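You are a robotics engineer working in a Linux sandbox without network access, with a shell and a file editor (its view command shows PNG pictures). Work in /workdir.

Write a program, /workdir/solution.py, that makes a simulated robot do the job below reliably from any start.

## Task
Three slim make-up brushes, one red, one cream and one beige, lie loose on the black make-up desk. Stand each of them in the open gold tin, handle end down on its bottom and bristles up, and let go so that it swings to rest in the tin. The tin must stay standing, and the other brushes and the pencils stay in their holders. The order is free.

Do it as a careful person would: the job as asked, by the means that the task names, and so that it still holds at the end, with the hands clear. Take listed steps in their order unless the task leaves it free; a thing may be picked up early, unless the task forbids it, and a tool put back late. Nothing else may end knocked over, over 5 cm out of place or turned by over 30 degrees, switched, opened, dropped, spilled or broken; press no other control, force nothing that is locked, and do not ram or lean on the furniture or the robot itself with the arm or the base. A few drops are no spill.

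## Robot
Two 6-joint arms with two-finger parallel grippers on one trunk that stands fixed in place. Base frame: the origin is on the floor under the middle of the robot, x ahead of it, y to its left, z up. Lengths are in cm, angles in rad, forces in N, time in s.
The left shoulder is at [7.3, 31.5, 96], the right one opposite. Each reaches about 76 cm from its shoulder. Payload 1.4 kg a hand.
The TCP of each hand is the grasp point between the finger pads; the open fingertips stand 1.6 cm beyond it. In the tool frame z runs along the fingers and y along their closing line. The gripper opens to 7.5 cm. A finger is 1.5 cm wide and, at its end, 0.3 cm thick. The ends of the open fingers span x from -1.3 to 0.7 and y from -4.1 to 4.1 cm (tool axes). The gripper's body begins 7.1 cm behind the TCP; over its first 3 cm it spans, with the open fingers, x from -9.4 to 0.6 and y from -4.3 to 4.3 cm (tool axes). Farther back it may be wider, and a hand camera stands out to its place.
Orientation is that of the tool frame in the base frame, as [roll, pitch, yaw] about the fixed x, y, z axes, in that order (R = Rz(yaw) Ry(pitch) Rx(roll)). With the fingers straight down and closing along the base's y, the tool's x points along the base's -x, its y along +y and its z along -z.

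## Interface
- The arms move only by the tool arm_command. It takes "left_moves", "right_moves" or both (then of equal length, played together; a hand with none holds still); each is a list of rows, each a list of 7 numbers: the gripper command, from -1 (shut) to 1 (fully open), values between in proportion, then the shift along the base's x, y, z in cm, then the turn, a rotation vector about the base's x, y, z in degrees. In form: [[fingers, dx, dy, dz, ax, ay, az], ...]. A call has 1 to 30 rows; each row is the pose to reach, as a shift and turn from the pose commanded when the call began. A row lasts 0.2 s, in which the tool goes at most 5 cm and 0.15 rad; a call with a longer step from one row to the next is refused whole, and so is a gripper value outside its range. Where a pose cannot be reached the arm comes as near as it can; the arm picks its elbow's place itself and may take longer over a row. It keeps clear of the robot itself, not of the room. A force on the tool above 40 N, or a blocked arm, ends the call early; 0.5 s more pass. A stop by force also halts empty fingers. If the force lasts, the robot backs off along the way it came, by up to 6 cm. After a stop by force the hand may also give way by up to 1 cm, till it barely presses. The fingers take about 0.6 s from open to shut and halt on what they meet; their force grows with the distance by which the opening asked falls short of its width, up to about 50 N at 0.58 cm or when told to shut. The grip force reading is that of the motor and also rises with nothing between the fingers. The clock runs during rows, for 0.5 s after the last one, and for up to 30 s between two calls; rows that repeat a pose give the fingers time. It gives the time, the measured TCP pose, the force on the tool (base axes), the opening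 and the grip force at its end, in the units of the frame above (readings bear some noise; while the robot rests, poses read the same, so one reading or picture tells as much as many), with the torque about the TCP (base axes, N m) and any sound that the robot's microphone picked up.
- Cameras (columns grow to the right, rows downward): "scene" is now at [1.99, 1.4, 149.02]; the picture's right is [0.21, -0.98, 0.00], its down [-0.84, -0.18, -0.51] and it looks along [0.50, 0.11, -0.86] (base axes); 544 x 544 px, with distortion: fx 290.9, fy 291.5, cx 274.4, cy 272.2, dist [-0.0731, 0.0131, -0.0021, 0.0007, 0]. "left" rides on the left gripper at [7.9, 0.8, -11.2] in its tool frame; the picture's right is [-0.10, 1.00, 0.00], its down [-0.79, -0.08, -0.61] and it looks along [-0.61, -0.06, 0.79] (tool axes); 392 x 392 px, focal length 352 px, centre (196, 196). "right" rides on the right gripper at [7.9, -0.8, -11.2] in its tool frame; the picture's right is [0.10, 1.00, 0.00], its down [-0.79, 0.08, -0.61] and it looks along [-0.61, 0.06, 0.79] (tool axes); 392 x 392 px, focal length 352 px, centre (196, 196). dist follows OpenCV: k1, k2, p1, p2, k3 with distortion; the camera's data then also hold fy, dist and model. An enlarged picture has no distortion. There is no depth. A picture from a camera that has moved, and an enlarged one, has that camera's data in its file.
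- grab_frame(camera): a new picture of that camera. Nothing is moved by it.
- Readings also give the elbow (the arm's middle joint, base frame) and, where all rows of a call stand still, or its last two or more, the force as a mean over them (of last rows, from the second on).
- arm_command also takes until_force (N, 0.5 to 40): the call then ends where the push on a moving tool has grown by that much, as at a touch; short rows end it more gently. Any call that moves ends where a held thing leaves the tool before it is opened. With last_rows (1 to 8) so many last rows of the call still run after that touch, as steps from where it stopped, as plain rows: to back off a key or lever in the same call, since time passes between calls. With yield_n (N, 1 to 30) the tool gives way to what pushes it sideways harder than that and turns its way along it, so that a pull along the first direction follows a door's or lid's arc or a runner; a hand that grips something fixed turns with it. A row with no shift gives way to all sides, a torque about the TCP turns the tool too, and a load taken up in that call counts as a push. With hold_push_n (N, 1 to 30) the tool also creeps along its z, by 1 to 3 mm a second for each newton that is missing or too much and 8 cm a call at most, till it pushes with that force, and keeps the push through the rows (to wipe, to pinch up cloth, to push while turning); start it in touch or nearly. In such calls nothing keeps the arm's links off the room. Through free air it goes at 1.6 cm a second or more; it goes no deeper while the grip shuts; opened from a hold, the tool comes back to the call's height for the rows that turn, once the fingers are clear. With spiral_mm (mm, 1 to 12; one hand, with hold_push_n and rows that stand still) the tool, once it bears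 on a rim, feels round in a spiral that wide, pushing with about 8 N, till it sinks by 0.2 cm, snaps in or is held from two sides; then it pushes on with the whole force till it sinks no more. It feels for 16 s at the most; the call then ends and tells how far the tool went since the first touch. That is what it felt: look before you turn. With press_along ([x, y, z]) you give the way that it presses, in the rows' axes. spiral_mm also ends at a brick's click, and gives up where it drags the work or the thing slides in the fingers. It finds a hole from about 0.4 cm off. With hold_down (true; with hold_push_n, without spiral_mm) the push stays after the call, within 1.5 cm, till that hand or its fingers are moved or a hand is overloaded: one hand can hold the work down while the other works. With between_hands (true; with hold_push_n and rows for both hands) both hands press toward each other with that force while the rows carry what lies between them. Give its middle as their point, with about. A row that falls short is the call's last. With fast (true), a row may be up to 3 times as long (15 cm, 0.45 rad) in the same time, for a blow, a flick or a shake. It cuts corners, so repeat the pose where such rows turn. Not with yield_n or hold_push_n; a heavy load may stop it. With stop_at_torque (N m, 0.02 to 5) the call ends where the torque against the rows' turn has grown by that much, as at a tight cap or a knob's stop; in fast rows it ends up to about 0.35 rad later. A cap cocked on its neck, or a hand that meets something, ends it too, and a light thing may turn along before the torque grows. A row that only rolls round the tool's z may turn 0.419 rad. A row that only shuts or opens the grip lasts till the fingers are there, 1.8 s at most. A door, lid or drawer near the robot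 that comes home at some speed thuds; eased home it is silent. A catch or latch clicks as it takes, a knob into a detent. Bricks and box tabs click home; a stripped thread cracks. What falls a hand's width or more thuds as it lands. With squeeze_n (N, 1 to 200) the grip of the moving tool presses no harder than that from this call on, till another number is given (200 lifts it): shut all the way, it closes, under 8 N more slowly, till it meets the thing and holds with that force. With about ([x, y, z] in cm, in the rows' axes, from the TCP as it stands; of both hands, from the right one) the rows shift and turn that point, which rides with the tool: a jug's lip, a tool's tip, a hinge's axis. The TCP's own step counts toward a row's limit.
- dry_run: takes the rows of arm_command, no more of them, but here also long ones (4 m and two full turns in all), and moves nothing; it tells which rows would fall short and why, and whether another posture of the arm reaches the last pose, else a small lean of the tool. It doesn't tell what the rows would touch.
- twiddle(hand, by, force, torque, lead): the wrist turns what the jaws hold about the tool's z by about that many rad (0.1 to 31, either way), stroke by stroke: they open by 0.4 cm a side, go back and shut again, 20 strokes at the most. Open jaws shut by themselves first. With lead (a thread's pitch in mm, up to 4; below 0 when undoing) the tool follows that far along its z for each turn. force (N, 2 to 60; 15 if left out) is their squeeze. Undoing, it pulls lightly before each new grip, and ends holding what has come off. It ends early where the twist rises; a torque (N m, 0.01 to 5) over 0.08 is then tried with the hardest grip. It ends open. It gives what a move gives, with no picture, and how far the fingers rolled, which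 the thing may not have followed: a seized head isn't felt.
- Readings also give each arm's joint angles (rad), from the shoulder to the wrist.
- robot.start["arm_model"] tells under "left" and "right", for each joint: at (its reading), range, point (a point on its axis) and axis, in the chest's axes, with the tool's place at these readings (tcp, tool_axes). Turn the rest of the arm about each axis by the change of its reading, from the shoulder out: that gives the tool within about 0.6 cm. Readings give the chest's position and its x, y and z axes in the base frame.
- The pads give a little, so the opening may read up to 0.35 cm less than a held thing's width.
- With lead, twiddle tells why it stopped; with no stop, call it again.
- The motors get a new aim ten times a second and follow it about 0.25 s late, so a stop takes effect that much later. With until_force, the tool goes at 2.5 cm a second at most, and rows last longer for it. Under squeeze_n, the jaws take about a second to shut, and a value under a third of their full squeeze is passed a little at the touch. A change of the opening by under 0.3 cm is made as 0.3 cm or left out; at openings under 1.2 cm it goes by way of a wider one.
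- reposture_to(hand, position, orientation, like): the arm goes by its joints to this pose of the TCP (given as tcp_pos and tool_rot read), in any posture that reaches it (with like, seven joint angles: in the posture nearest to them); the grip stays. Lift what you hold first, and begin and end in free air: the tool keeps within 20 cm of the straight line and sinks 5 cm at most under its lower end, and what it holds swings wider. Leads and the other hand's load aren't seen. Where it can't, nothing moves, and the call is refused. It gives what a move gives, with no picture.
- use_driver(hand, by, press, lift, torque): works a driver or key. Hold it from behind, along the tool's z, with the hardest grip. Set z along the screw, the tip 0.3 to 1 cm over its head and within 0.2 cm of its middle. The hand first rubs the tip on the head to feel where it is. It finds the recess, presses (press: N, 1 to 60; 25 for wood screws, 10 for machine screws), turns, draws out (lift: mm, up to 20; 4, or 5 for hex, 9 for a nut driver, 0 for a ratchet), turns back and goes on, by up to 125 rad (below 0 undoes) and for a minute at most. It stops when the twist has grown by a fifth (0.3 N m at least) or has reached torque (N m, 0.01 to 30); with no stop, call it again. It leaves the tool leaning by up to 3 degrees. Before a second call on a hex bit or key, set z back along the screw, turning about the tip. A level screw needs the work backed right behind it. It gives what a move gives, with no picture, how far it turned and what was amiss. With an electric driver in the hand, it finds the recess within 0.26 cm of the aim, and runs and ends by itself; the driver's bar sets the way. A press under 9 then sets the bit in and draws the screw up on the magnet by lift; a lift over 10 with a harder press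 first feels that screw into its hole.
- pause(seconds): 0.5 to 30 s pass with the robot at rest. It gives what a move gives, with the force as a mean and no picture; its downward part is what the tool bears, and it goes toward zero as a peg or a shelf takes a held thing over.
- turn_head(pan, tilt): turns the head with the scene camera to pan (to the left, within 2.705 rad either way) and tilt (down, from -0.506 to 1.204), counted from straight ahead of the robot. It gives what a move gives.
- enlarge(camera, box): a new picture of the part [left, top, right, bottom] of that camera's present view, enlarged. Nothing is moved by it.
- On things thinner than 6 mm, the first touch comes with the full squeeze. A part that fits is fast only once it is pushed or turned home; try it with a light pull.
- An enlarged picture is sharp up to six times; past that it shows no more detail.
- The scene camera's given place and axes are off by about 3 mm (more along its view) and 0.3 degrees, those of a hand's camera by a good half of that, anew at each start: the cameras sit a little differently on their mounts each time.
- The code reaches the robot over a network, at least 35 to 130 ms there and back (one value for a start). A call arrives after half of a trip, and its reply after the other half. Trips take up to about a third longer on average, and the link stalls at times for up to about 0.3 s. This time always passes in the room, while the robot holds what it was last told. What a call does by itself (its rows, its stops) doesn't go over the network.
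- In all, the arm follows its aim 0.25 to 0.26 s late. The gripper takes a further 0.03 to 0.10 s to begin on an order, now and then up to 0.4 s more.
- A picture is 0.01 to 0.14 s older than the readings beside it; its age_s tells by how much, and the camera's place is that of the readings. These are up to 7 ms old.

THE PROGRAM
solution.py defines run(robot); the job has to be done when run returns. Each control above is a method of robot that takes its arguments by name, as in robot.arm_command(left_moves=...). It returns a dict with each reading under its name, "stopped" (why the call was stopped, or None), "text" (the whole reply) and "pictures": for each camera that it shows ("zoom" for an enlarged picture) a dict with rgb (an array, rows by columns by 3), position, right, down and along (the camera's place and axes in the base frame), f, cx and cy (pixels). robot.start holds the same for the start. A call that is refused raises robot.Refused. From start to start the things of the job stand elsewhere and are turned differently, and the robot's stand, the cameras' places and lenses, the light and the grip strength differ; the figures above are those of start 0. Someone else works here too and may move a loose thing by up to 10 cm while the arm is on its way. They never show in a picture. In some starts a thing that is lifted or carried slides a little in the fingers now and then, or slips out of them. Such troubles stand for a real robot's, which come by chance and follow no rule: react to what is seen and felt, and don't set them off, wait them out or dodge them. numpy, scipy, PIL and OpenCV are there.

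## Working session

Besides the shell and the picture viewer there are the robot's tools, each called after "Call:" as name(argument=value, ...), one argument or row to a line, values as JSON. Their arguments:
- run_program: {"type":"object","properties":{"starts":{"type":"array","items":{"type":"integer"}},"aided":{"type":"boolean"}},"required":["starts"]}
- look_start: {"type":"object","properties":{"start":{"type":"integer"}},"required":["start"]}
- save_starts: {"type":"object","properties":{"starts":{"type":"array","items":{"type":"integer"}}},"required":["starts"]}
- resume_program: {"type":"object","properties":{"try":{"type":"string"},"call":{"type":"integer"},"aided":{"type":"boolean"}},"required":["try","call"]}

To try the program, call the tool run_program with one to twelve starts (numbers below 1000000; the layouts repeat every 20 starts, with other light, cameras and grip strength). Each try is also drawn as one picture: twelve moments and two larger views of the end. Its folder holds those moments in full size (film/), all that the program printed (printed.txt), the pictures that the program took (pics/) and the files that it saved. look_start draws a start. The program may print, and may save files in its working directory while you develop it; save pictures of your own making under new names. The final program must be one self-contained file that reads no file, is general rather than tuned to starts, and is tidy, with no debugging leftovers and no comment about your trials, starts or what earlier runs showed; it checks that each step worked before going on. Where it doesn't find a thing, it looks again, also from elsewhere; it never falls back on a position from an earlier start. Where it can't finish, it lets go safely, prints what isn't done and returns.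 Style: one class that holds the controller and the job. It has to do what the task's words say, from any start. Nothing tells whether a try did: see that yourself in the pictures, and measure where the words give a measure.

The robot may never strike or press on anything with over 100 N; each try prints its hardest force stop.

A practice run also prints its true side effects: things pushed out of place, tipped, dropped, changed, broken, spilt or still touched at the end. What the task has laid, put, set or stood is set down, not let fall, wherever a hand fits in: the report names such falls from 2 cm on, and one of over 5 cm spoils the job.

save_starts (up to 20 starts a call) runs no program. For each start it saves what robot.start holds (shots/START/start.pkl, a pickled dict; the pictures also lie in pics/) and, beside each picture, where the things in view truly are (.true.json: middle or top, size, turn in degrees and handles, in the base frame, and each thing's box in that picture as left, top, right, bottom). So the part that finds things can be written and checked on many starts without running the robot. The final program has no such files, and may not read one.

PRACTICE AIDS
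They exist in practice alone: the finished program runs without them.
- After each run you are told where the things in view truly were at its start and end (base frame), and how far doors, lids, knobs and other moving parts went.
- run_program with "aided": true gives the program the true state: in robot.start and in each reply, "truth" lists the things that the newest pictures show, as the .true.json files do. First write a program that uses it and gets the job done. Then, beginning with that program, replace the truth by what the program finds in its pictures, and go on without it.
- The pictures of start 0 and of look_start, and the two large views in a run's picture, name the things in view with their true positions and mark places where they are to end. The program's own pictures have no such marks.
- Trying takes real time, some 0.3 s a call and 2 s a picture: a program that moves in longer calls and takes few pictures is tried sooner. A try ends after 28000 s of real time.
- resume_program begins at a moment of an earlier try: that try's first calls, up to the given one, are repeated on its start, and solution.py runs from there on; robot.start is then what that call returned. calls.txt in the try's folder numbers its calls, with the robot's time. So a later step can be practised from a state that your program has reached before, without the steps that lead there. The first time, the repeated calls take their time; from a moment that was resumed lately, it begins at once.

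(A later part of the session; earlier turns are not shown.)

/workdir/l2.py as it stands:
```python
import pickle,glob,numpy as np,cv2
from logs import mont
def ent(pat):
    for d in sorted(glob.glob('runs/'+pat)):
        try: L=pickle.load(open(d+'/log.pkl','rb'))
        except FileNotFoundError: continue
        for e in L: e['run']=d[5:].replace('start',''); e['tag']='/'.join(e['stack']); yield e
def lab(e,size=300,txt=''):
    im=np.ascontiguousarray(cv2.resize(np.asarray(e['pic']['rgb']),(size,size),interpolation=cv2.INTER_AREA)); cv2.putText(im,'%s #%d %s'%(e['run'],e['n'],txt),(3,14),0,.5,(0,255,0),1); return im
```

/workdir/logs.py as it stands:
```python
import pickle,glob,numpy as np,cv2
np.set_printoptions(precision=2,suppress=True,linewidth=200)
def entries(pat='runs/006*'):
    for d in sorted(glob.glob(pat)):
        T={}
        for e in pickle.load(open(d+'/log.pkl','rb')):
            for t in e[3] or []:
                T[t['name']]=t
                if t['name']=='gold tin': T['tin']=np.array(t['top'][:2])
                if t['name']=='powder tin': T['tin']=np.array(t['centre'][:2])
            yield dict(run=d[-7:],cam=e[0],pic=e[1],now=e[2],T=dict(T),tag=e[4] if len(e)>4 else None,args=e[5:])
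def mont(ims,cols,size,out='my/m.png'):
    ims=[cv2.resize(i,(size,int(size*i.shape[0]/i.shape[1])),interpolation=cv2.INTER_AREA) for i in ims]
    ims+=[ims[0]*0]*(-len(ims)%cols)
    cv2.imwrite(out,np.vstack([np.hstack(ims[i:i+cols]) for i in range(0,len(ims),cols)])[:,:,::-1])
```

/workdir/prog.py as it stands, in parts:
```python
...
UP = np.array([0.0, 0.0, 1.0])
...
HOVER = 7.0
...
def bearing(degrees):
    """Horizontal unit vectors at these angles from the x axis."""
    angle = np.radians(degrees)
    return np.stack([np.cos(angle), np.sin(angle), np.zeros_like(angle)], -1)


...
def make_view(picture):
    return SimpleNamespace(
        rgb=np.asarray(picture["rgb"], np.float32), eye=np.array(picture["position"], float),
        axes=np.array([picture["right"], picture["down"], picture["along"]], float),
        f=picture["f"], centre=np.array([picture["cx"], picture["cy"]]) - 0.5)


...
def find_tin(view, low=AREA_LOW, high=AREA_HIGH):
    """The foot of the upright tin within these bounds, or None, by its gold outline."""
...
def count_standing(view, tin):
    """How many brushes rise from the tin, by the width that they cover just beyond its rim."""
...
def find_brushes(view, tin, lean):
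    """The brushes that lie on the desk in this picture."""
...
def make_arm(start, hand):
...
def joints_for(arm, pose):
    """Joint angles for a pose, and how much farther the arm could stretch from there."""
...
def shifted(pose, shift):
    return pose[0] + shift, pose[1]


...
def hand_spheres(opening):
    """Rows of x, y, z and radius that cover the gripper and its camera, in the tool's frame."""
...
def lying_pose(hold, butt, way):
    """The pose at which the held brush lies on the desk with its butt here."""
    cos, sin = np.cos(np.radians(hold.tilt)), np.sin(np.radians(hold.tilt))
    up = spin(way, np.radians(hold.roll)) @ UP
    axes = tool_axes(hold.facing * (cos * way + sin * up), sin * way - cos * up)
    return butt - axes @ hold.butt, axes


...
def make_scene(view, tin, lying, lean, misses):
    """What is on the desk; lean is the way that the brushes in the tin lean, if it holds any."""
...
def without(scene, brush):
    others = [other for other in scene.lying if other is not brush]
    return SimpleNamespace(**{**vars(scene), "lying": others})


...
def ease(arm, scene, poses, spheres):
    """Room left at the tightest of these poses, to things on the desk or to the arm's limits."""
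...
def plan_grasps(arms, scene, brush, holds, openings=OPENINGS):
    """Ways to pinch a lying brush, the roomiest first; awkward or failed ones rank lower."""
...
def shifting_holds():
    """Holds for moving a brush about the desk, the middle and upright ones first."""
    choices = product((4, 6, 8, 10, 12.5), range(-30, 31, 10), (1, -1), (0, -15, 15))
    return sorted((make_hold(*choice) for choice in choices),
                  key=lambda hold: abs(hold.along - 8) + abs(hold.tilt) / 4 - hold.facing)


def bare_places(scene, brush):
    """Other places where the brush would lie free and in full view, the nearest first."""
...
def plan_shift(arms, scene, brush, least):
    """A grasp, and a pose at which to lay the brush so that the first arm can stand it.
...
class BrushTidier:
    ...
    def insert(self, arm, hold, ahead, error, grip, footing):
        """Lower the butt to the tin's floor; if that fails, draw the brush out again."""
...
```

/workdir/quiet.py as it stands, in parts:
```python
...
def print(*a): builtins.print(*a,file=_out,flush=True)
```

View /workdir/my/m.png

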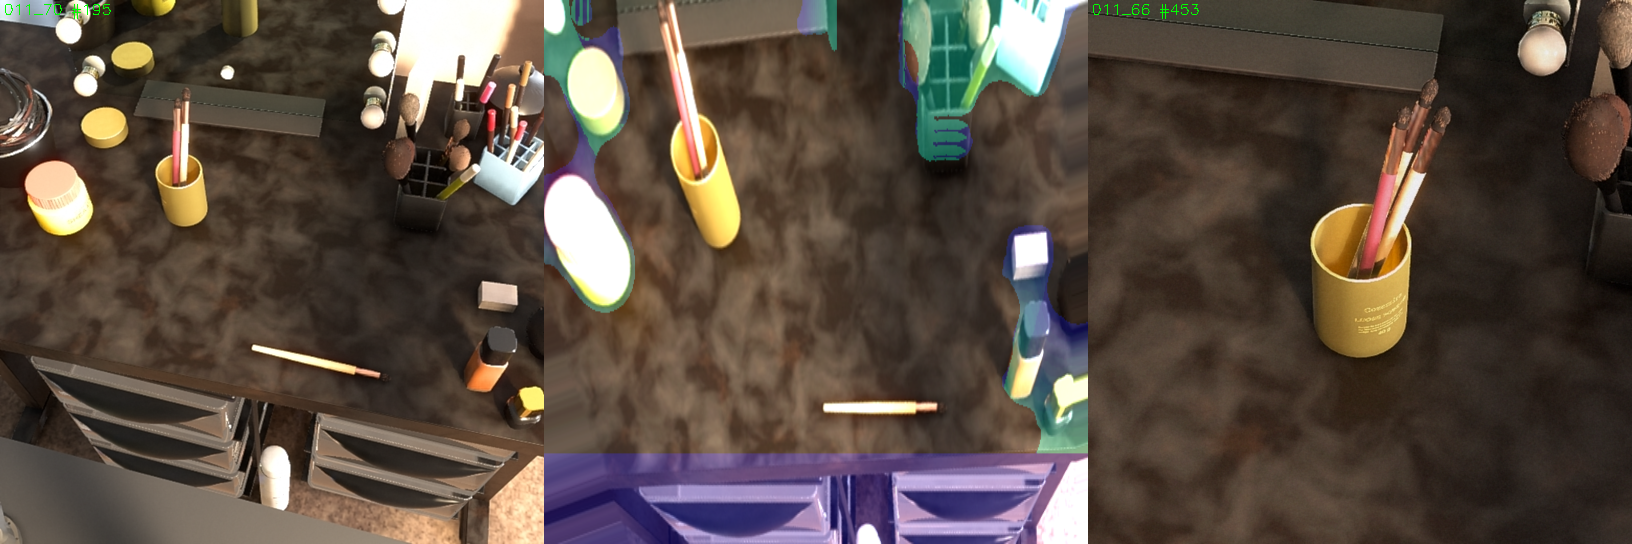

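```bash
cd /workdir && cat > /tmp/v2.py <<'E'
import sys; sys.path.insert(0,'.')
from l2 import *
from prog import *
np.set_printoptions(precision=1,suppress=True)
st=pickle.load(open('shots/10/start.pkl','rb')); arms=[make_arm(st,h) for h in('left','right')]
L=[e for e in ent('011_start70') if e['tag']=='survey']
e=L[-2]; v=make_view(e['pic']); tin=find_tin(v); lean=bearing(0.); B=find_brushes(v,tin,lean); sc=without(make_scene(v,tin,B,lean,[]),B[0])
g,p=plan_shift(arms,sc,B[0],1.6); print(g.arm.hand,vars(g.hold),g.ease,p[0])
for g in plan_grasps(arms[1:],sc,B[0],shifting_holds())[:12]: print(g.hold.along,g.hold.tilt,g.hold.facing,g.hold.roll,round(g.ease,1), joints_for(g.arm,g.pose))
pl=bare_places(sc,B[0]); print(len(pl)); sh=arms[0].points[0]
g=plan_grasps(arms[1:],sc,B[0],shifting_holds())[0]
ok=[(norm(q.middle-sh)-norm((B[0].butt+B[0].neck)/2-sh),q.middle,q.way) for q in pl if ease(g.arm,sc,[lying_pose(g.hold,q.butt,q.way),shifted(lying_pose(g.hold,q.butt,q.way),HOVER*UP)],hand_spheres(2.6))>2]
print(len(ok),sorted(ok,key=lambda o:o[0])[:3])
out=[]
for e in ent('011*'):
    if e['tag']=='views' and e['cam']!='zoom':
        v=make_view(e['pic']); v.rgb=v.rgb[:300]; t=find_tin(v); 
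        out.append(lab(e,300,'%s'%(None if t is None else count_standing(v,t))))
mont(out,4,300)
E
python /tmp/v2.py; for s in 61 66 69 70; do echo == $s; grep -E '^< find_(tin|brushes)' runs/011_start$s/out.txt | sed -E "s/, 'way[^}]*//g; s/'butt': //g; s/, 74.[05]//g; s/  ?[0-9.]+s$//; s/< find_//" | sed -n '5,28p' | paste - - - | cut -c1-150; done; grep -E '^< find_brushes' runs/011_start{61,66,69}/out.txt | cut -d: -f2 | cut -c1-20 | sort | uniq -c
```

```text
left {'butt': array([7.6, 0. , 1.1]), 'way': array([1., 0., 0.]), 'along': 8, 'tilt': 0, 'facing': 1, 'roll': 0} 3.0 [42.7 12.4 75.5]
10 0 -1 0 2.4 (array([ 0.9,  1.1,  1.1,  1. ,  1.6, -0.7]), np.float64(4.531566684547933))
8 10 -1 0 2.5 (array([ 0.9,  1. ,  1.2,  0.8,  1.5, -0.7]), np.float64(6.335206905312148))
6 10 -1 0 2.6 (array([ 0.9,  1.1,  1.1,  0.8,  1.5, -0.7]), np.float64(4.832827082013793))
6 20 -1 0 2.7 (array([ 0.8,  0.9,  1.4,  0.6,  1.3, -0.7]), np.float64(8.184992167419708))
10 0 -1 0 2.4 (array([ 0.9,  1.1,  1.1,  1. ,  1.6, -0.7]), np.float64(4.531566684547933))
8 10 -1 0 2.5 (array([ 0.9,  1. ,  1.2,  0.8,  1.5, -0.7]), np.float64(6.335206905312148))
6 10 -1 0 2.6 (array([ 0.9,  1.1,  1.1,  0.8,  1.5, -0.7]), np.float64(4.832827082013793))
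6 20 -1 0 2.7 (array([ 0.8,  0.9,  1.4,  0.6,  1.3, -0.7]), np.float64(8.184992167419708))
8 0 -1 0 1.4 (array([ 0.9,  1.2,  0.9,  1.1,  1.6, -0.7]), np.float64(2.987453650655752))
8 0 -1 -15 1.5 (array([ 1. ,  1. ,  1.3,  0.7,  1.8, -0.6]), np.float64(6.846148547074897))
6 0 -1 -15 1.5 (array([ 1. ,  1.1,  1.1,  0.8,  1.8, -0.6]), np.float64(5.146797334731431))
10 0 -1 -15 1.5 (array([ 1. ,  0.9,  1.4,  0.6,  1.8, -0.6]), np.float64(8.520704376768023))
1136
4 [(np.float64(2.6749845136284947), array([40. ,  4.5, 74.5]), array([-0.4,  0.9,  0. ])), (np.float64(5.934235996460018), array([42.5,  2. , 74.5]), array([ 0.4, -0.9,  0. ])), (np.float64(9.229259473620758), array([45. , -0.5, 74.5]), array([-0.7,  0.7,  0. ]))]
== 61
tin None 0.18	tin None 0.18	brushes [{[51.64, 12.9]}]
tin None 0.42	tin None 0.42	brushes [{[50.61, 33.3]}, {[44.06, 22.08]}, {[51.4, 12.35]}]
tin None 0.29	tin None 0.00	brushes [{[50.48, 33.15]}]
tin [64.8, 12.1] 0.63	tin [64.78, 12.1] 0.63	brushes [{[51.42, 12.45]}, {[43.97, 22.29]}]
tin [64.56, 12.0] 0.91	tin [64.56, 12.0] 0.91	brushes [{[50.64, 33.4]}, {[44.07, 22.15]}, {[51.41, 12.48]}]
tin None 0.39	tin None 0.39	brushes [{[50.49, 33.35]}]
tin None 0.19	tin None 0.12	brushes [{[43.16, 23.25]}, {[49.34, -2.29]}]
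tin None 0.12	tin None 0.03	brushes []
== 66
tin None 0.11	tin None 0.12	brushes [{[46.69, 12.53]}]
tin [53.22, 13.4] 0.92	tin [53.22, 13.4] 0.92	brushes [{[39.26, 21.77]}, {[45.82, 33.13]}, {[46.69, 12.02]}]
tin None 0.37	tin None 0.04	brushes [{[46.02, 32.95]}, {[39.47, 21.62]}]
tin [52.98, 13.5] 0.54	tin [52.98, 13.5] 0.54	brushes [{[46.71, 12.2]}]
tin [52.98, 13.4] 0.92	tin [52.96, 13.4] 0.92	brushes [{[45.93, 32.33]}, {[39.37, 21.83]}, {[46.76, 12.05]}]
tin [53.08, 13.22] 0.91	tin [53.08, 13.22] 0.91	brushes [{[45.86, 33.15]}]
tin None 0.34	tin None 0.34	brushes [{[49.11, 33.45]}, {[42.39, 21.93]}]
tin None 0.23	tin None 0.23	brushes []
== 69
tin None 0.41	tin None 0.41	brushes [{[52.41, 11.9]}, {[44.94, 21.63]}]
tin [65.74, 14.44] 0.67	tin [65.68, 14.4] 0.67	brushes [{[51.79, 33.13]}, {[45.1, 21.78]}, {[52.51, 11.93]}]
tin None 0.34	tin None 0.01	brushes [{[51.74, 33.15]}]
tin [65.74, 14.54] 0.93	tin [65.7, 14.5] 0.93	brushes [{[44.93, 21.68]}, {[52.36, 11.95]}]
tin [65.62, 14.48] 0.92	tin [65.62, 14.48] 0.92	brushes [{[45.02, 21.78]}, {[51.72, 33.13]}, {[52.43, 11.95]}]
tin [65.6, 14.52] 0.93	tin [65.56, 14.48] 0.93	brushes [{[45.02, 21.8]}, {[51.73, 33.15]}]
tin None 0.23	tin None 0.10	brushes [{[43.47, 22.79]}, {[50.15, -2.8]}]
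tin None 0.10	tin None 0.02	brushes [{[47.22, 23.14]}]
== 70
tin None 0.11	tin None 0.00	brushes [{[46.91, 12.26]}, {[39.38, 21.96]}]
tin [56.12, 28.78] 0.66	tin [56.12, 28.78] 0.66	brushes [{[46.16, 33.35]}, {[39.61, 22.05]}, {[47.01, 12.33]}]
tin [56.24, 28.94] 0.92	tin [56.28, 28.94] 0.92	brushes [{[46.04, 33.23]}, {[39.53, 21.96]}]
tin None 0.10	tin None 0.00	brushes [{[46.97, 12.25]}]
tin [56.3, 28.86] 0.92	tin [56.28, 28.86] 0.92	brushes [{[39.52, 21.97]}, {[46.05, 33.26]}, {[46.91, 12.27]}]
tin [56.3, 28.92] 0.91	tin [56.28, 28.92] 0.91	brushes [{[46.06, 33.22]}]
tin [58.76, 26.68] 0.55	tin [58.8, 26.68] 0.55	brushes [{[46.13, 33.89]}, {[38.18, 6.81]}]
tin None 0.15	tin None 0.01	brushes [{[42.81, 10.88]}]
     74 < find_brushes []  0
     39 < find_brushes [{'bu
```

View /workdir/my/m.png

```text
read_image /workdir/my/m.png failed: ret.returncode=1, ret.stderr=b'convert: the picture is 1200x6300 pixels; each side may be at most 4096\n'
```

```bash
cd /workdir && cat > /tmp/v3.py <<'E'
import sys; sys.path.insert(0,'.')
from l2 import *
from prog import *
out=[]
for e in ent(sys.argv[1]):
    if e['tag']=='views' and e['cam'] in('left','right'):
        v=make_view(e['pic']); v.rgb=v.rgb[:300]; t=find_tin(v); 
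        out.append(lab(e,300,'%s'%(None if t is None else count_standing(v,t))))
mont(out[:12],4,300)
E
python /tmp/v3.py '011*'
```

```text
(no output)
```

View /workdir/my/m.png

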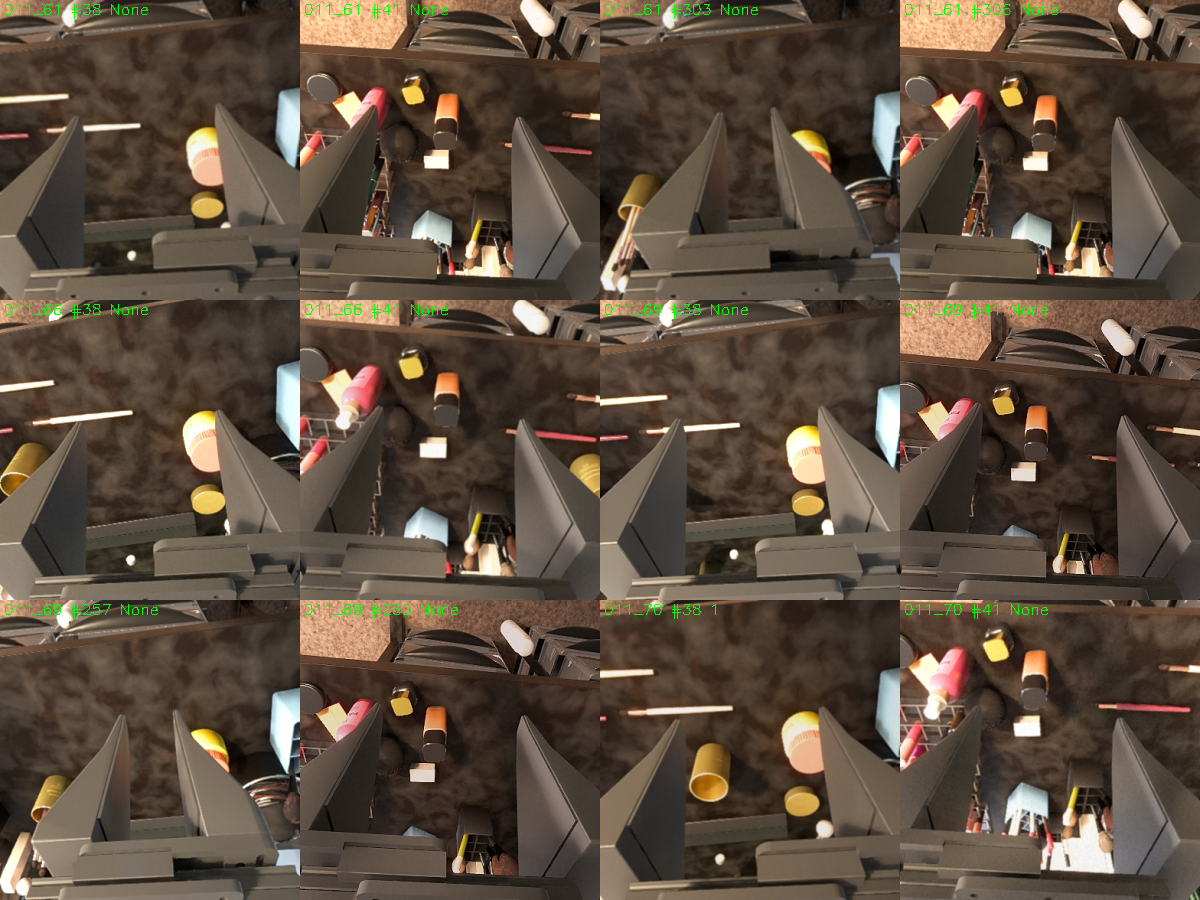

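```bash
cd /workdir && sed -n '205,219p;226,231p;296,335p' runs/011_start66/out.txt | sed -E "s/'//g" | cut -c1-230; echo; sed -n '318,353p' runs/011_start61/out.txt | sed -E "s/'//g" | cut -c1-230
cat > /tmp/v4.py <<'E'
import sys; sys.path.insert(0,'.')
from l2 import *
want={}
for a in sys.argv[1:]:
    r,ns=a.split(':'); want[r]=eval('['+ns+']')
out=[lab(e,380) for r in want for e in ent(r) if any(e['n']==n if isinstance(n,int) else e['n'] in n for n in want[r])]
mont(out[:12],4,380)
E
```

```text
< refind {butt: [46.46, 30.71, 74.5], way: [0.37, 0.93, 0.0]}  0.0s
  #119 118.0 left 2 [41.34, 18.73, 76.78] [-1.9, 1.8, 2.9] 4.03  
  #120 119.0 left 2 [41.28, 18.69, 76.15] [-1.0, 0.8, 2.8] 4.03  
  #121 120.0 left 2 [41.24, 18.71, 75.66] [-1.1, 0.6, 1.3] 4.03  
  #122 120.9 left 2 [41.3, 18.68, 75.51] [-2.1, 1.6, 4.0] 4.03  
  #123 121.9 left 2 [41.37, 18.75, 75.43] [-2.8, 1.2, 6.4] 4.03  
< lower True lag 1.26 [41.4  18.81 74.31]
LAGS pick True [0.56 0.44 0.46 0.83 1.26]
> refind {butt: [46.46, 30.71, 74.5], way: [0.37, 0.93, 0.0]} 1.0
  #124 left pick/refind [(ble, [43.8, 23.6, 74.5], 90), (gol, [53.5, 13.7, 74.4], None), (bro, [47.0, 4.0, 74.5], 90), (eye, [55.2, 12.8, 81.9], 30), (pow, [53.5, 13.7, 78.1], 0)]
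< refind {butt: [46.42, 31.07, 74.5], way: [0.38, 0.93, 0.0]}  0.0s
  #125 123.4 left 1 [41.78, 18.53, 75.38] [-1.3, 0.2, 4.4] 0.83  
  #126 125.0 left 4 [40.85, 19.09, 79.66] [-0.4, -1.0, -2.1] 0.0 stopped in row 4 (left hand): the held thing left the tool; the commanded pose is now the measured one [stopped in row 4 (left hand): the held thing left the tool; t
! pick RuntimeError(stopped in row 4 (left hand): the held thing left the tool; the commanded pose is now the measured one)
> recover
  #131 zoom survey [(ble, [42.8, 23.1, 74.5], 90), (gol, [53.5, 13.7, 74.4], None), (bro, [47.0, 4.0, 74.5], 90), (eye, [55.2, 12.8, 81.9], 30)]
< find_tin [53.22, 13.34, 74.0] 0.83 0.2s
  #132 zoom survey [(ble, [42.8, 23.1, 74.5], 90), (gol, [53.5, 13.7, 74.4], None), (bro, [47.0, 4.0, 74.5], 90), (eye, [55.2, 12.8, 81.9], 30)]
< find_tin [53.26, 13.36, 74.0] 0.89 0.0s
< count_standing 1  0.0s
< find_tin [53.26, 13.36, 74.0] 0.83 0.0s
  #168 172.6 left 2 [55.41, 12.96, 97.81] [1.0, -0.1, 2.0] 0.67  
  #169 173.6 left 2 [55.45, 12.95, 97.05] [0.6, 1.1, 1.7] 0.67  
  #170 174.6 left 2 [55.43, 12.95, 96.15] [0.1, 0.4, 1.2] 0.67  
  #171 175.5 left 2 [55.43, 12.93, 95.5] [-0.4, 0.3, 1.8] 0.67  
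< lower False lag 0.73 [54.61 13.19 82.65]
LAGS insert False [0.3  0.68 0.7  0.69 0.71 0.6  0.73]
  #172 left stand/insert [(ble, [56.0, 13.6, 89.4], 18), (gol, [53.5, 13.7, 74.4], None), (bro, [47.0, 4.0, 74.5], 90), (eye, [55.2, 12.8, 81.9], 30), (pow, [53.5, 13.7, 78.1], 0)]
< profile_shift 0.0  0.0s
  #173 zoom stand/insert [(ble, [56.0, 13.6, 89.4], 18), (gol, [53.5, 13.7, 74.4], None), (bro, [47.0, 4.0, 74.5], 90), (eye, [55.2, 12.8, 81.9], 30), (pow, [53.5, 13.7, 78.1], 0)]
< find_tin [53.28, 13.36, 74.0] 0.88 0.0s
  #174 176.7 left 2 [55.37, 13.22, 94.63] [3.4, -1.5, 1.8] 0.67  
  #175 177.7 left 2 [55.22, 13.3, 93.83] [-0.7, -0.1, 1.4] 0.67  
  #176 178.7 left 2 [55.18, 13.73, 93.12] [1.7, -0.6, 2.2] 0.67  
< lower False lag 0.36 [54.28 14.04 80.28]
LAGS insert False [0.73 0.53 0.4  0.36]
  #177 179.6 left 2 [55.16, 13.74, 92.67] [-3.3, 1.1, 0.8] 0.67  
  #178 180.6 left 2 [55.2, 13.72, 92.23] [-0.6, 0.0, 2.3] 0.67  
  #179 181.6 left 2 [55.25, 13.73, 91.7] [-0.3, -0.5, 2.4] 0.67  
  #180 182.6 left 2 [55.27, 13.77, 90.97] [-0.2, -1.2, 1.3] 0.67  
  #181 183.5 left 2 [55.25, 13.7, 90.39] [4.2, -2.0, 1.5] 0.67  
  #182 184.5 left 2 [55.21, 13.78, 89.81] [0.2, 0.3, 1.3] 0.67  
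  #183 185.5 left 2 [55.22, 13.79, 89.17] [-0.5, -1.1, 0.6] 0.67  
  #184 186.5 left 2 [55.49, 13.69, 89.03] [0.5, -0.7, 3.5] 0.67  
  #185 188.4 left 2 [55.39, 13.68, 88.01] [0.6, 0.1, -0.3] 0.0 stopped in row 2 (left hand): the held thing left the tool; the commanded pose is now the measured one [stopped in row 2 (left hand): the held thing left the tool; the
! lower RuntimeError(stopped in row 2 (left hand): the held thing left the tool; the commanded pose is now the measured one)
! insert RuntimeError(stopped in row 2 (left hand): the held thing left the tool; the commanded pose is now the measured one)
! stand RuntimeError(stopped in row 2 (left hand): the held thing left the tool; the commanded pose is now the measured one)
> recover
> let_go
  #187 191.0 left 1 [55.37, 13.65, 88.0] [0.5, 0.7, 0.4] 2.59  
  #188 192.6 left 5 [50.63, 15.33, 94.53] [7.8, -3.1, 1.6] 2.59  
> survey
< plan_path 101.00003042058556  0.0s
  #189 196.6 left 17 [24.97, 49.9, 100.5] [1.3, 0.5, -1.7] 2.59  
  #190 zoom survey [(ble, [55.4, 12.7, 82.4], 30), (gol, [53.5, 13.8, 74.4], None), (bro, [47.0, 4.0, 74.5], 90), (eye, [54.6, 12.1, 82.0], 29)]
< find_tin [53.1, 13.34, 74.0] 0.80 0.2s
  #191 zoom survey [(ble, [55.4, 12.7, 82.4], 30), (gol, [53.5, 13.8, 74.4], None), (bro, [47.0, 4.0, 74.5], 90), (eye, [54.6, 12.1, 82.0], 29)]
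< find_tin [53.2, 13.46, 74.0] 0.87 0.0s
< count_standing 2  0.0s
< find_tin [53.1, 13.34, 74.0] 0.80 0.0s

< plan_shift None  1.2s
< plan_shift [{arm: {hand: left, opening: 2.6}, hold: {butt: [-8.4, 0.0, 1.05], way: [-1.0, 0.0, 0.0], along: 8, tilt: 0, facing: -1}, opening: 4.0, ease: 1.5}, [[54.61, 24.28, 75.51]]]  1.2s
> pick {arm: {hand: left, opening: 2.6}, hold: {butt: [-8.4, 0.0, 1.05], way: [-1.0, 0.0, 0.0], along: 8, tilt: 0, facing: -1}, opening: 4.0, ease: 1.5}
< plan_path 100.99997861010613  0.0s
  #182 202.1 left 20 [57.82, 23.75, 83.03] [-8.9, 1.3, 1.2] 4.03  
> refind {butt: [56.99, 32.01, 74.5], way: [-0.15, 0.99, 0.0], evidence: -0.59, sure: True, sides: [0.96, 0.96]} 2.5
  #183 left pick/refind [(ble, [58.8, 22.9, 74.5], 90), (gol, [65.3, 12.0, 74.4], None), (bro, [67.2, 12.2, 81.9], 28), (eye, [67.1, 11.3, 81.9], 31), (pow, [65.3, 12.0, 78.1], 0)]
< refind {butt: [57.71, 31.96, 74.5], way: [-0.13, 0.99, 0.0]}  0.1s
  #184 203.2 left 2 [58.76, 23.59, 78.97] [-3.6, 0.7, 2.7] 4.03  
> refind {butt: [57.71, 31.96, 74.5], way: [-0.13, 0.99, 0.0]} 1.0
  #185 left pick/refind [(ble, [58.8, 22.9, 74.5], 90), (gol, [65.3, 12.0, 74.4], None), (bro, [67.2, 12.2, 81.9], 28), (eye, [67.1, 11.3, 81.9], 31), (pow, [65.3, 12.0, 78.1], 0)]
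< refind {butt: [57.67, 31.83, 74.5], way: [-0.13, 0.99, 0.0]}  0.0s
  #186 204.4 left 2 [58.73, 23.52, 76.99] [-0.5, 0.4, 1.4] 4.03  
  #187 205.4 left 2 [58.65, 23.53, 76.37] [-1.2, -0.3, 2.3] 4.03  
  #188 206.4 left 2 [58.66, 23.52, 75.98] [-3.0, 0.2, 2.6] 4.03  
  #189 207.4 left 2 [58.66, 23.51, 75.95] [-5.4, 0.2, 4.0] 4.04  
< lower True lag 1.37 [58.88 23.94 74.94]
LAGS pick True [0.88 0.77 0.89 1.37]
> refind {butt: [57.67, 31.83, 74.5], way: [-0.13, 0.99, 0.0]} 1.0
  #190 left pick/refind [(ble, [58.8, 22.9, 74.5], 90), (gol, [65.3, 12.0, 74.4], None), (bro, [67.2, 12.2, 81.9], 28), (eye, [67.1, 11.3, 81.9], 31), (pow, [65.3, 12.0, 78.1], 0)]
< refind {butt: [57.71, 31.61, 74.5], way: [-0.13, 0.99, 0.0]}  0.0s
  #191 208.6 left 1 [59.46, 23.47, 76.19] [-0.6, 1.1, 3.2] 0.0  
! pick RuntimeError(the fingers did not close on a brush)
> recover
> let_go
  #192 209.6 left 1 [59.24, 23.5, 75.79] [-0.7, 1.1, 3.2] 2.59  
  #193 211.2 left 5 [56.64, 23.25, 82.71] [6.5, 0.1, -1.1] 2.6  
> survey
< plan_path 100.99998930505306  0.0s
  #194 215.5 left 17 [25.04, 49.86, 100.88] [-1.1, -2.4, -2.8] 2.6  
  #195 zoom survey [(ble, [62.3, 23.7, 74.5], 90), (gol, [65.3, 12.0, 74.4], None), (bro, [67.2, 12.2, 81.9], 28), (eye, [67.1, 11.3, 81.9], 31)]
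< find_tin [64.56, 11.86, 74.0] 0.83 0.2s
  #196 zoom survey [(ble, [62.3, 23.7, 74.5], 90), (gol, [65.3, 12.0, 74.4], None), (bro, [67.2, 12.2, 81.9], 28), (eye, [67.1, 11.3, 81.9], 31)]
< find_tin [64.6, 11.92, 74.0] 0.86 0.0s
< count_standing 2  0.0s
< find_tin [64.54, 11.9, 74.0] 0.83 0.0s
```

```bash
cd /workdir && cat > /tmp/w.py <<'E'
import re,glob,sys
for f in sorted(sum((glob.glob('runs/%s/out.txt'%p) for p in sys.argv[1:]),[])):
    L=open(f).read().split('\n'); row=[]
    for i,l in enumerate(L):
        if l.startswith('> pick'): h=re.search(r"'along': ([\d.]+), 'tilt': (-?\d+), 'facing': (-?1)",l).groups()
        if l.startswith('LAGS pick'):
            mv=lambda l: re.match(r'  #\d+ [\d.]+ (?:left|right) \d+ (\[.*?\]) (\[.*?\]) ([\d.]+)',l)
            b=mv(L[i-2]); n=[]
            for x in L[i:i+8]:
                if x.startswith('!'): break
                if mv(x): n.append(mv(x))
            if not n or not b: continue
            lags=[float(x) for x in l[l.index('[')+1:-1].split()]
            p0,p1=eval(b[1]),eval(n[0][1])
            row.append('%s:%.2f>%s dz%+.2f pre%.1f'%('U' if float(h[0])>11 and int(h[1])>15 else 's',float(n[0][3]),n[1][3] if len(n)>1 else '-',p1[2]-p0[2],lags[-1]-min(lags)))
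    print(f[5:8],f[14:16],' | '.join(row))
E
python /tmp/w.py '008*' '009*' '01*'
```

```text
008 40 U:0.86>0.86 dz-0.06 pre0.7
008 41 U:0.83>0.83 dz-0.01 pre1.0 | U:0.83>0.83 dz-0.02 pre0.9 | s:0.81>0.81 dz+0.00 pre0.6 | U:0.83>0.83 dz+0.00 pre1.0 | U:0.83>0.83 dz+0.00 pre0.9
008 43 s:0.83>0.83 dz-0.06 pre0.5 | U:0.83>0.83 dz-0.05 pre1.2 | s:0.83>0.83 dz-0.05 pre0.9 | U:0.83>0.83 dz-0.02 pre0.9 | s:0.83>0.83 dz-0.07 pre0.9 | U:0.83>0.83 dz-0.02 pre0.5
008 44 U:0.82>0.82 dz-0.10 pre0.9 | U:0.85>0.82 dz-0.09 pre0.9 | s:0.85>0.82 dz-0.04 pre0.8 | U:0.85>0.82 dz-0.08 pre1.1
008 46 U:0.86>0.86 dz-0.03 pre0.9 | s:0.84>0.84 dz-0.04 pre0.9 | U:0.84>0.84 dz-0.03 pre1.0
008 47 U:0.85>0.83 dz-0.01 pre1.0 | U:0.85>0.83 dz+0.00 pre1.3 | s:0.85>0.83 dz-0.01 pre0.7 | U:0.85>0.83 dz-0.04 pre0.9
008 48 U:0.84>0.84 dz-0.05 pre0.8 | U:0.84>0.84 dz-0.08 pre1.2 | s:0.84>0.84 dz-0.06 pre0.9 | U:0.84>0.84 dz-0.08 pre0.7
008 49 U:0.83>0.83 dz+0.01 pre0.8 | s:0.83>0.83 dz+0.00 pre1.0 | U:0.83>0.83 dz-0.01 pre0.8 | s:0.81>0.81 dz-0.02 pre0.5 | U:0.83>0.83 dz+0.05 pre0.8
008 50 U:0.87>0.84 dz-0.01 pre1.0 | U:0.84>0.84 dz-0.01 pre1.1 | s:0.84>0.84 dz-0.04 pre1.1
008 52 U:0.84>0.84 dz-0.05 pre1.1 | U:0.84>0.84 dz-0.06 pre0.8 | s:0.84>0.84 dz-0.08 pre1.0 | U:0.84>0.84 dz-0.03 pre1.0
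008 56 U:0.86>0.82 dz-0.09 pre1.0 | U:0.86>0.82 dz-0.08 pre0.9 | s:0.82>0.82 dz-0.01 pre0.8 | U:0.82>0.82 dz-0.11 pre1.2
008 57 s:0.82>0.82 dz-0.05 pre0.7 | U:0.82>0.82 dz-0.08 pre1.0 | s:0.82>0.82 dz-0.09 pre0.9 | U:0.82>0.82 dz-0.06 pre1.2
009 40 U:0.86>0.86 dz-0.09 pre1.0 | s:0.88>0.88 dz+0.02 pre0.5 | U:0.86>0.86 dz-0.06 pre0.9 | s:0.86>0.86 dz+0.00 pre0.5 | U:0.86>0.86 dz-0.07 pre0.7
009 41 U:0.83>0.83 dz-0.03 pre0.9 | s:0.83>0.83 dz-0.03 pre0.6 | U:0.83>0.83 dz+0.00 pre0.8 | s:0.81>0.18 dz+0.00 pre0.6 | s:0.83>0.83 dz+0.00 pre0.5 | U:0.83>0.83 dz+0.02 pre0.8
009 46 U:0.84>0.84 dz-0.06 pre0.9 | s:0.84>0.84 dz-0.04 pre0.7 | U:0.84>0.84 dz-0.06 pre0.9 | s:0.82>0.82 dz-0.03 pre0.6 | U:0.84>0.84 dz-0.05 pre0.7
009 49 U:0.83>0.83 dz+0.01 pre0.8 | U:0.83>0.83 dz-0.03 pre0.6 | s:0.81>0.81 dz+0.02 pre0.7 | U:0.83>0.83 dz+0.00 pre0.8
009 50 U:0.84>0.84 dz-0.01 pre1.0 | U:0.84>0.84 dz+0.00 pre1.1 | s:0.87>0.84 dz-0.01 pre0.9 | U:0.84>0.84 dz-0.04 pre0.9
009 57 U:0.82>0.82 dz-0.08 pre1.0 | s:0.82>0.82 dz-0.07 pre0.8 | U:0.82>0.82 dz-0.07 pre1.2 | s:0.82>0.82 dz-0.03 pre0.5 | U:0.82>0.82 dz-0.08 pre1.0
010 62 U:0.86>0.86 dz-0.01 pre1.1 | U:0.86>0.86 dz-0.02 pre1.0 | s:0.86>0.86 dz+0.07 pre0.9 | U:0.86>0.86 dz+0.02 pre0.6
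010 63 U:0.84>0.84 dz-0.05 pre0.6 | s:0.84>0.84 dz-0.04 pre0.9 | U:0.87>0.87 dz-0.04 pre1.1 | s:0.81>0.81 dz-0.02 pre0.7 | U:0.87>0.87 dz-0.07 pre0.6
010 64 U:0.83>0.83 dz-0.07 pre0.8 | U:0.83>0.83 dz-0.10 pre1.3 | s:0.83>0.82 dz-0.07 pre0.6 | U:0.83>0.82 dz-0.09 pre1.0
010 65 U:0.82>0.82 dz-0.03 pre0.7 | s:0.82>0.82 dz-0.04 pre0.9 | U:0.82>0.82 dz+0.01 pre1.2 | s:0.82>0.82 dz-0.07 pre0.6 | U:0.82>0.82 dz-0.01 pre0.6
010 67 U:0.83>0.83 dz-0.01 pre0.8 | U:0.83>0.83 dz-0.03 pre1.2 | s:0.83>0.83 dz-0.02 pre0.6 | U:0.83>0.83 dz-0.02 pre0.8
010 68 U:0.84>0.84 dz-0.06 pre0.9 | U:0.84>0.84 dz-0.11 pre1.2 | s:0.84>0.84 dz-0.04 pre1.0 | U:0.84>0.84 dz-0.10 pre0.7
010 71 U:0.83>0.83 dz-0.07 pre1.1 | U:0.83>0.83 dz-0.10 pre1.3 | s:0.81>0.81 dz-0.08 pre0.9 | U:0.83>0.83 dz-0.08 pre1.0
010 72 U:0.88>0.88 dz-0.07 pre1.1 | U:0.88>0.88 dz-0.07 pre1.0 | s:0.88>0.88 dz-0.06 pre0.9 | U:0.88>0.88 dz-0.05 pre0.8
011 61 U:0.83>0.83 dz+0.00 pre0.8 | s:0.83>0.83 dz+0.03 pre0.7 | U:0.86>0.83 dz+0.01 pre1.0 | s:0.00>- dz+0.24 pre0.6 | s:0.79>0.79 dz-0.16 pre0.6 | U:0.83>0.83 dz+0.01 pre0.8
011 66 U:0.86>0.83 dz-0.06 pre0.8 | s:0.83>0.83 dz-0.05 pre0.8 | U:0.83>0.0 dz-0.05 pre0.8 | U:0.83>0.74 dz-0.04 pre0.9 | s:0.83>0.83 dz+0.01 pre1.0 | U:0.83>0.83 dz-0.02 pre0.7
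011 69 U:0.83>0.83 dz-0.04 pre1.0 | U:0.84>0.83 dz-0.01 pre1.1 | s:0.83>0.83 dz+0.01 pre1.0 | U:0.84>0.83 dz-0.01 pre1.1
011 70 U:0.85>0.82 dz-0.01 pre1.1 | s:0.85>0.8 dz-0.02 pre0.5 | U:0.85>0.85 dz-0.02 pre1.1
```

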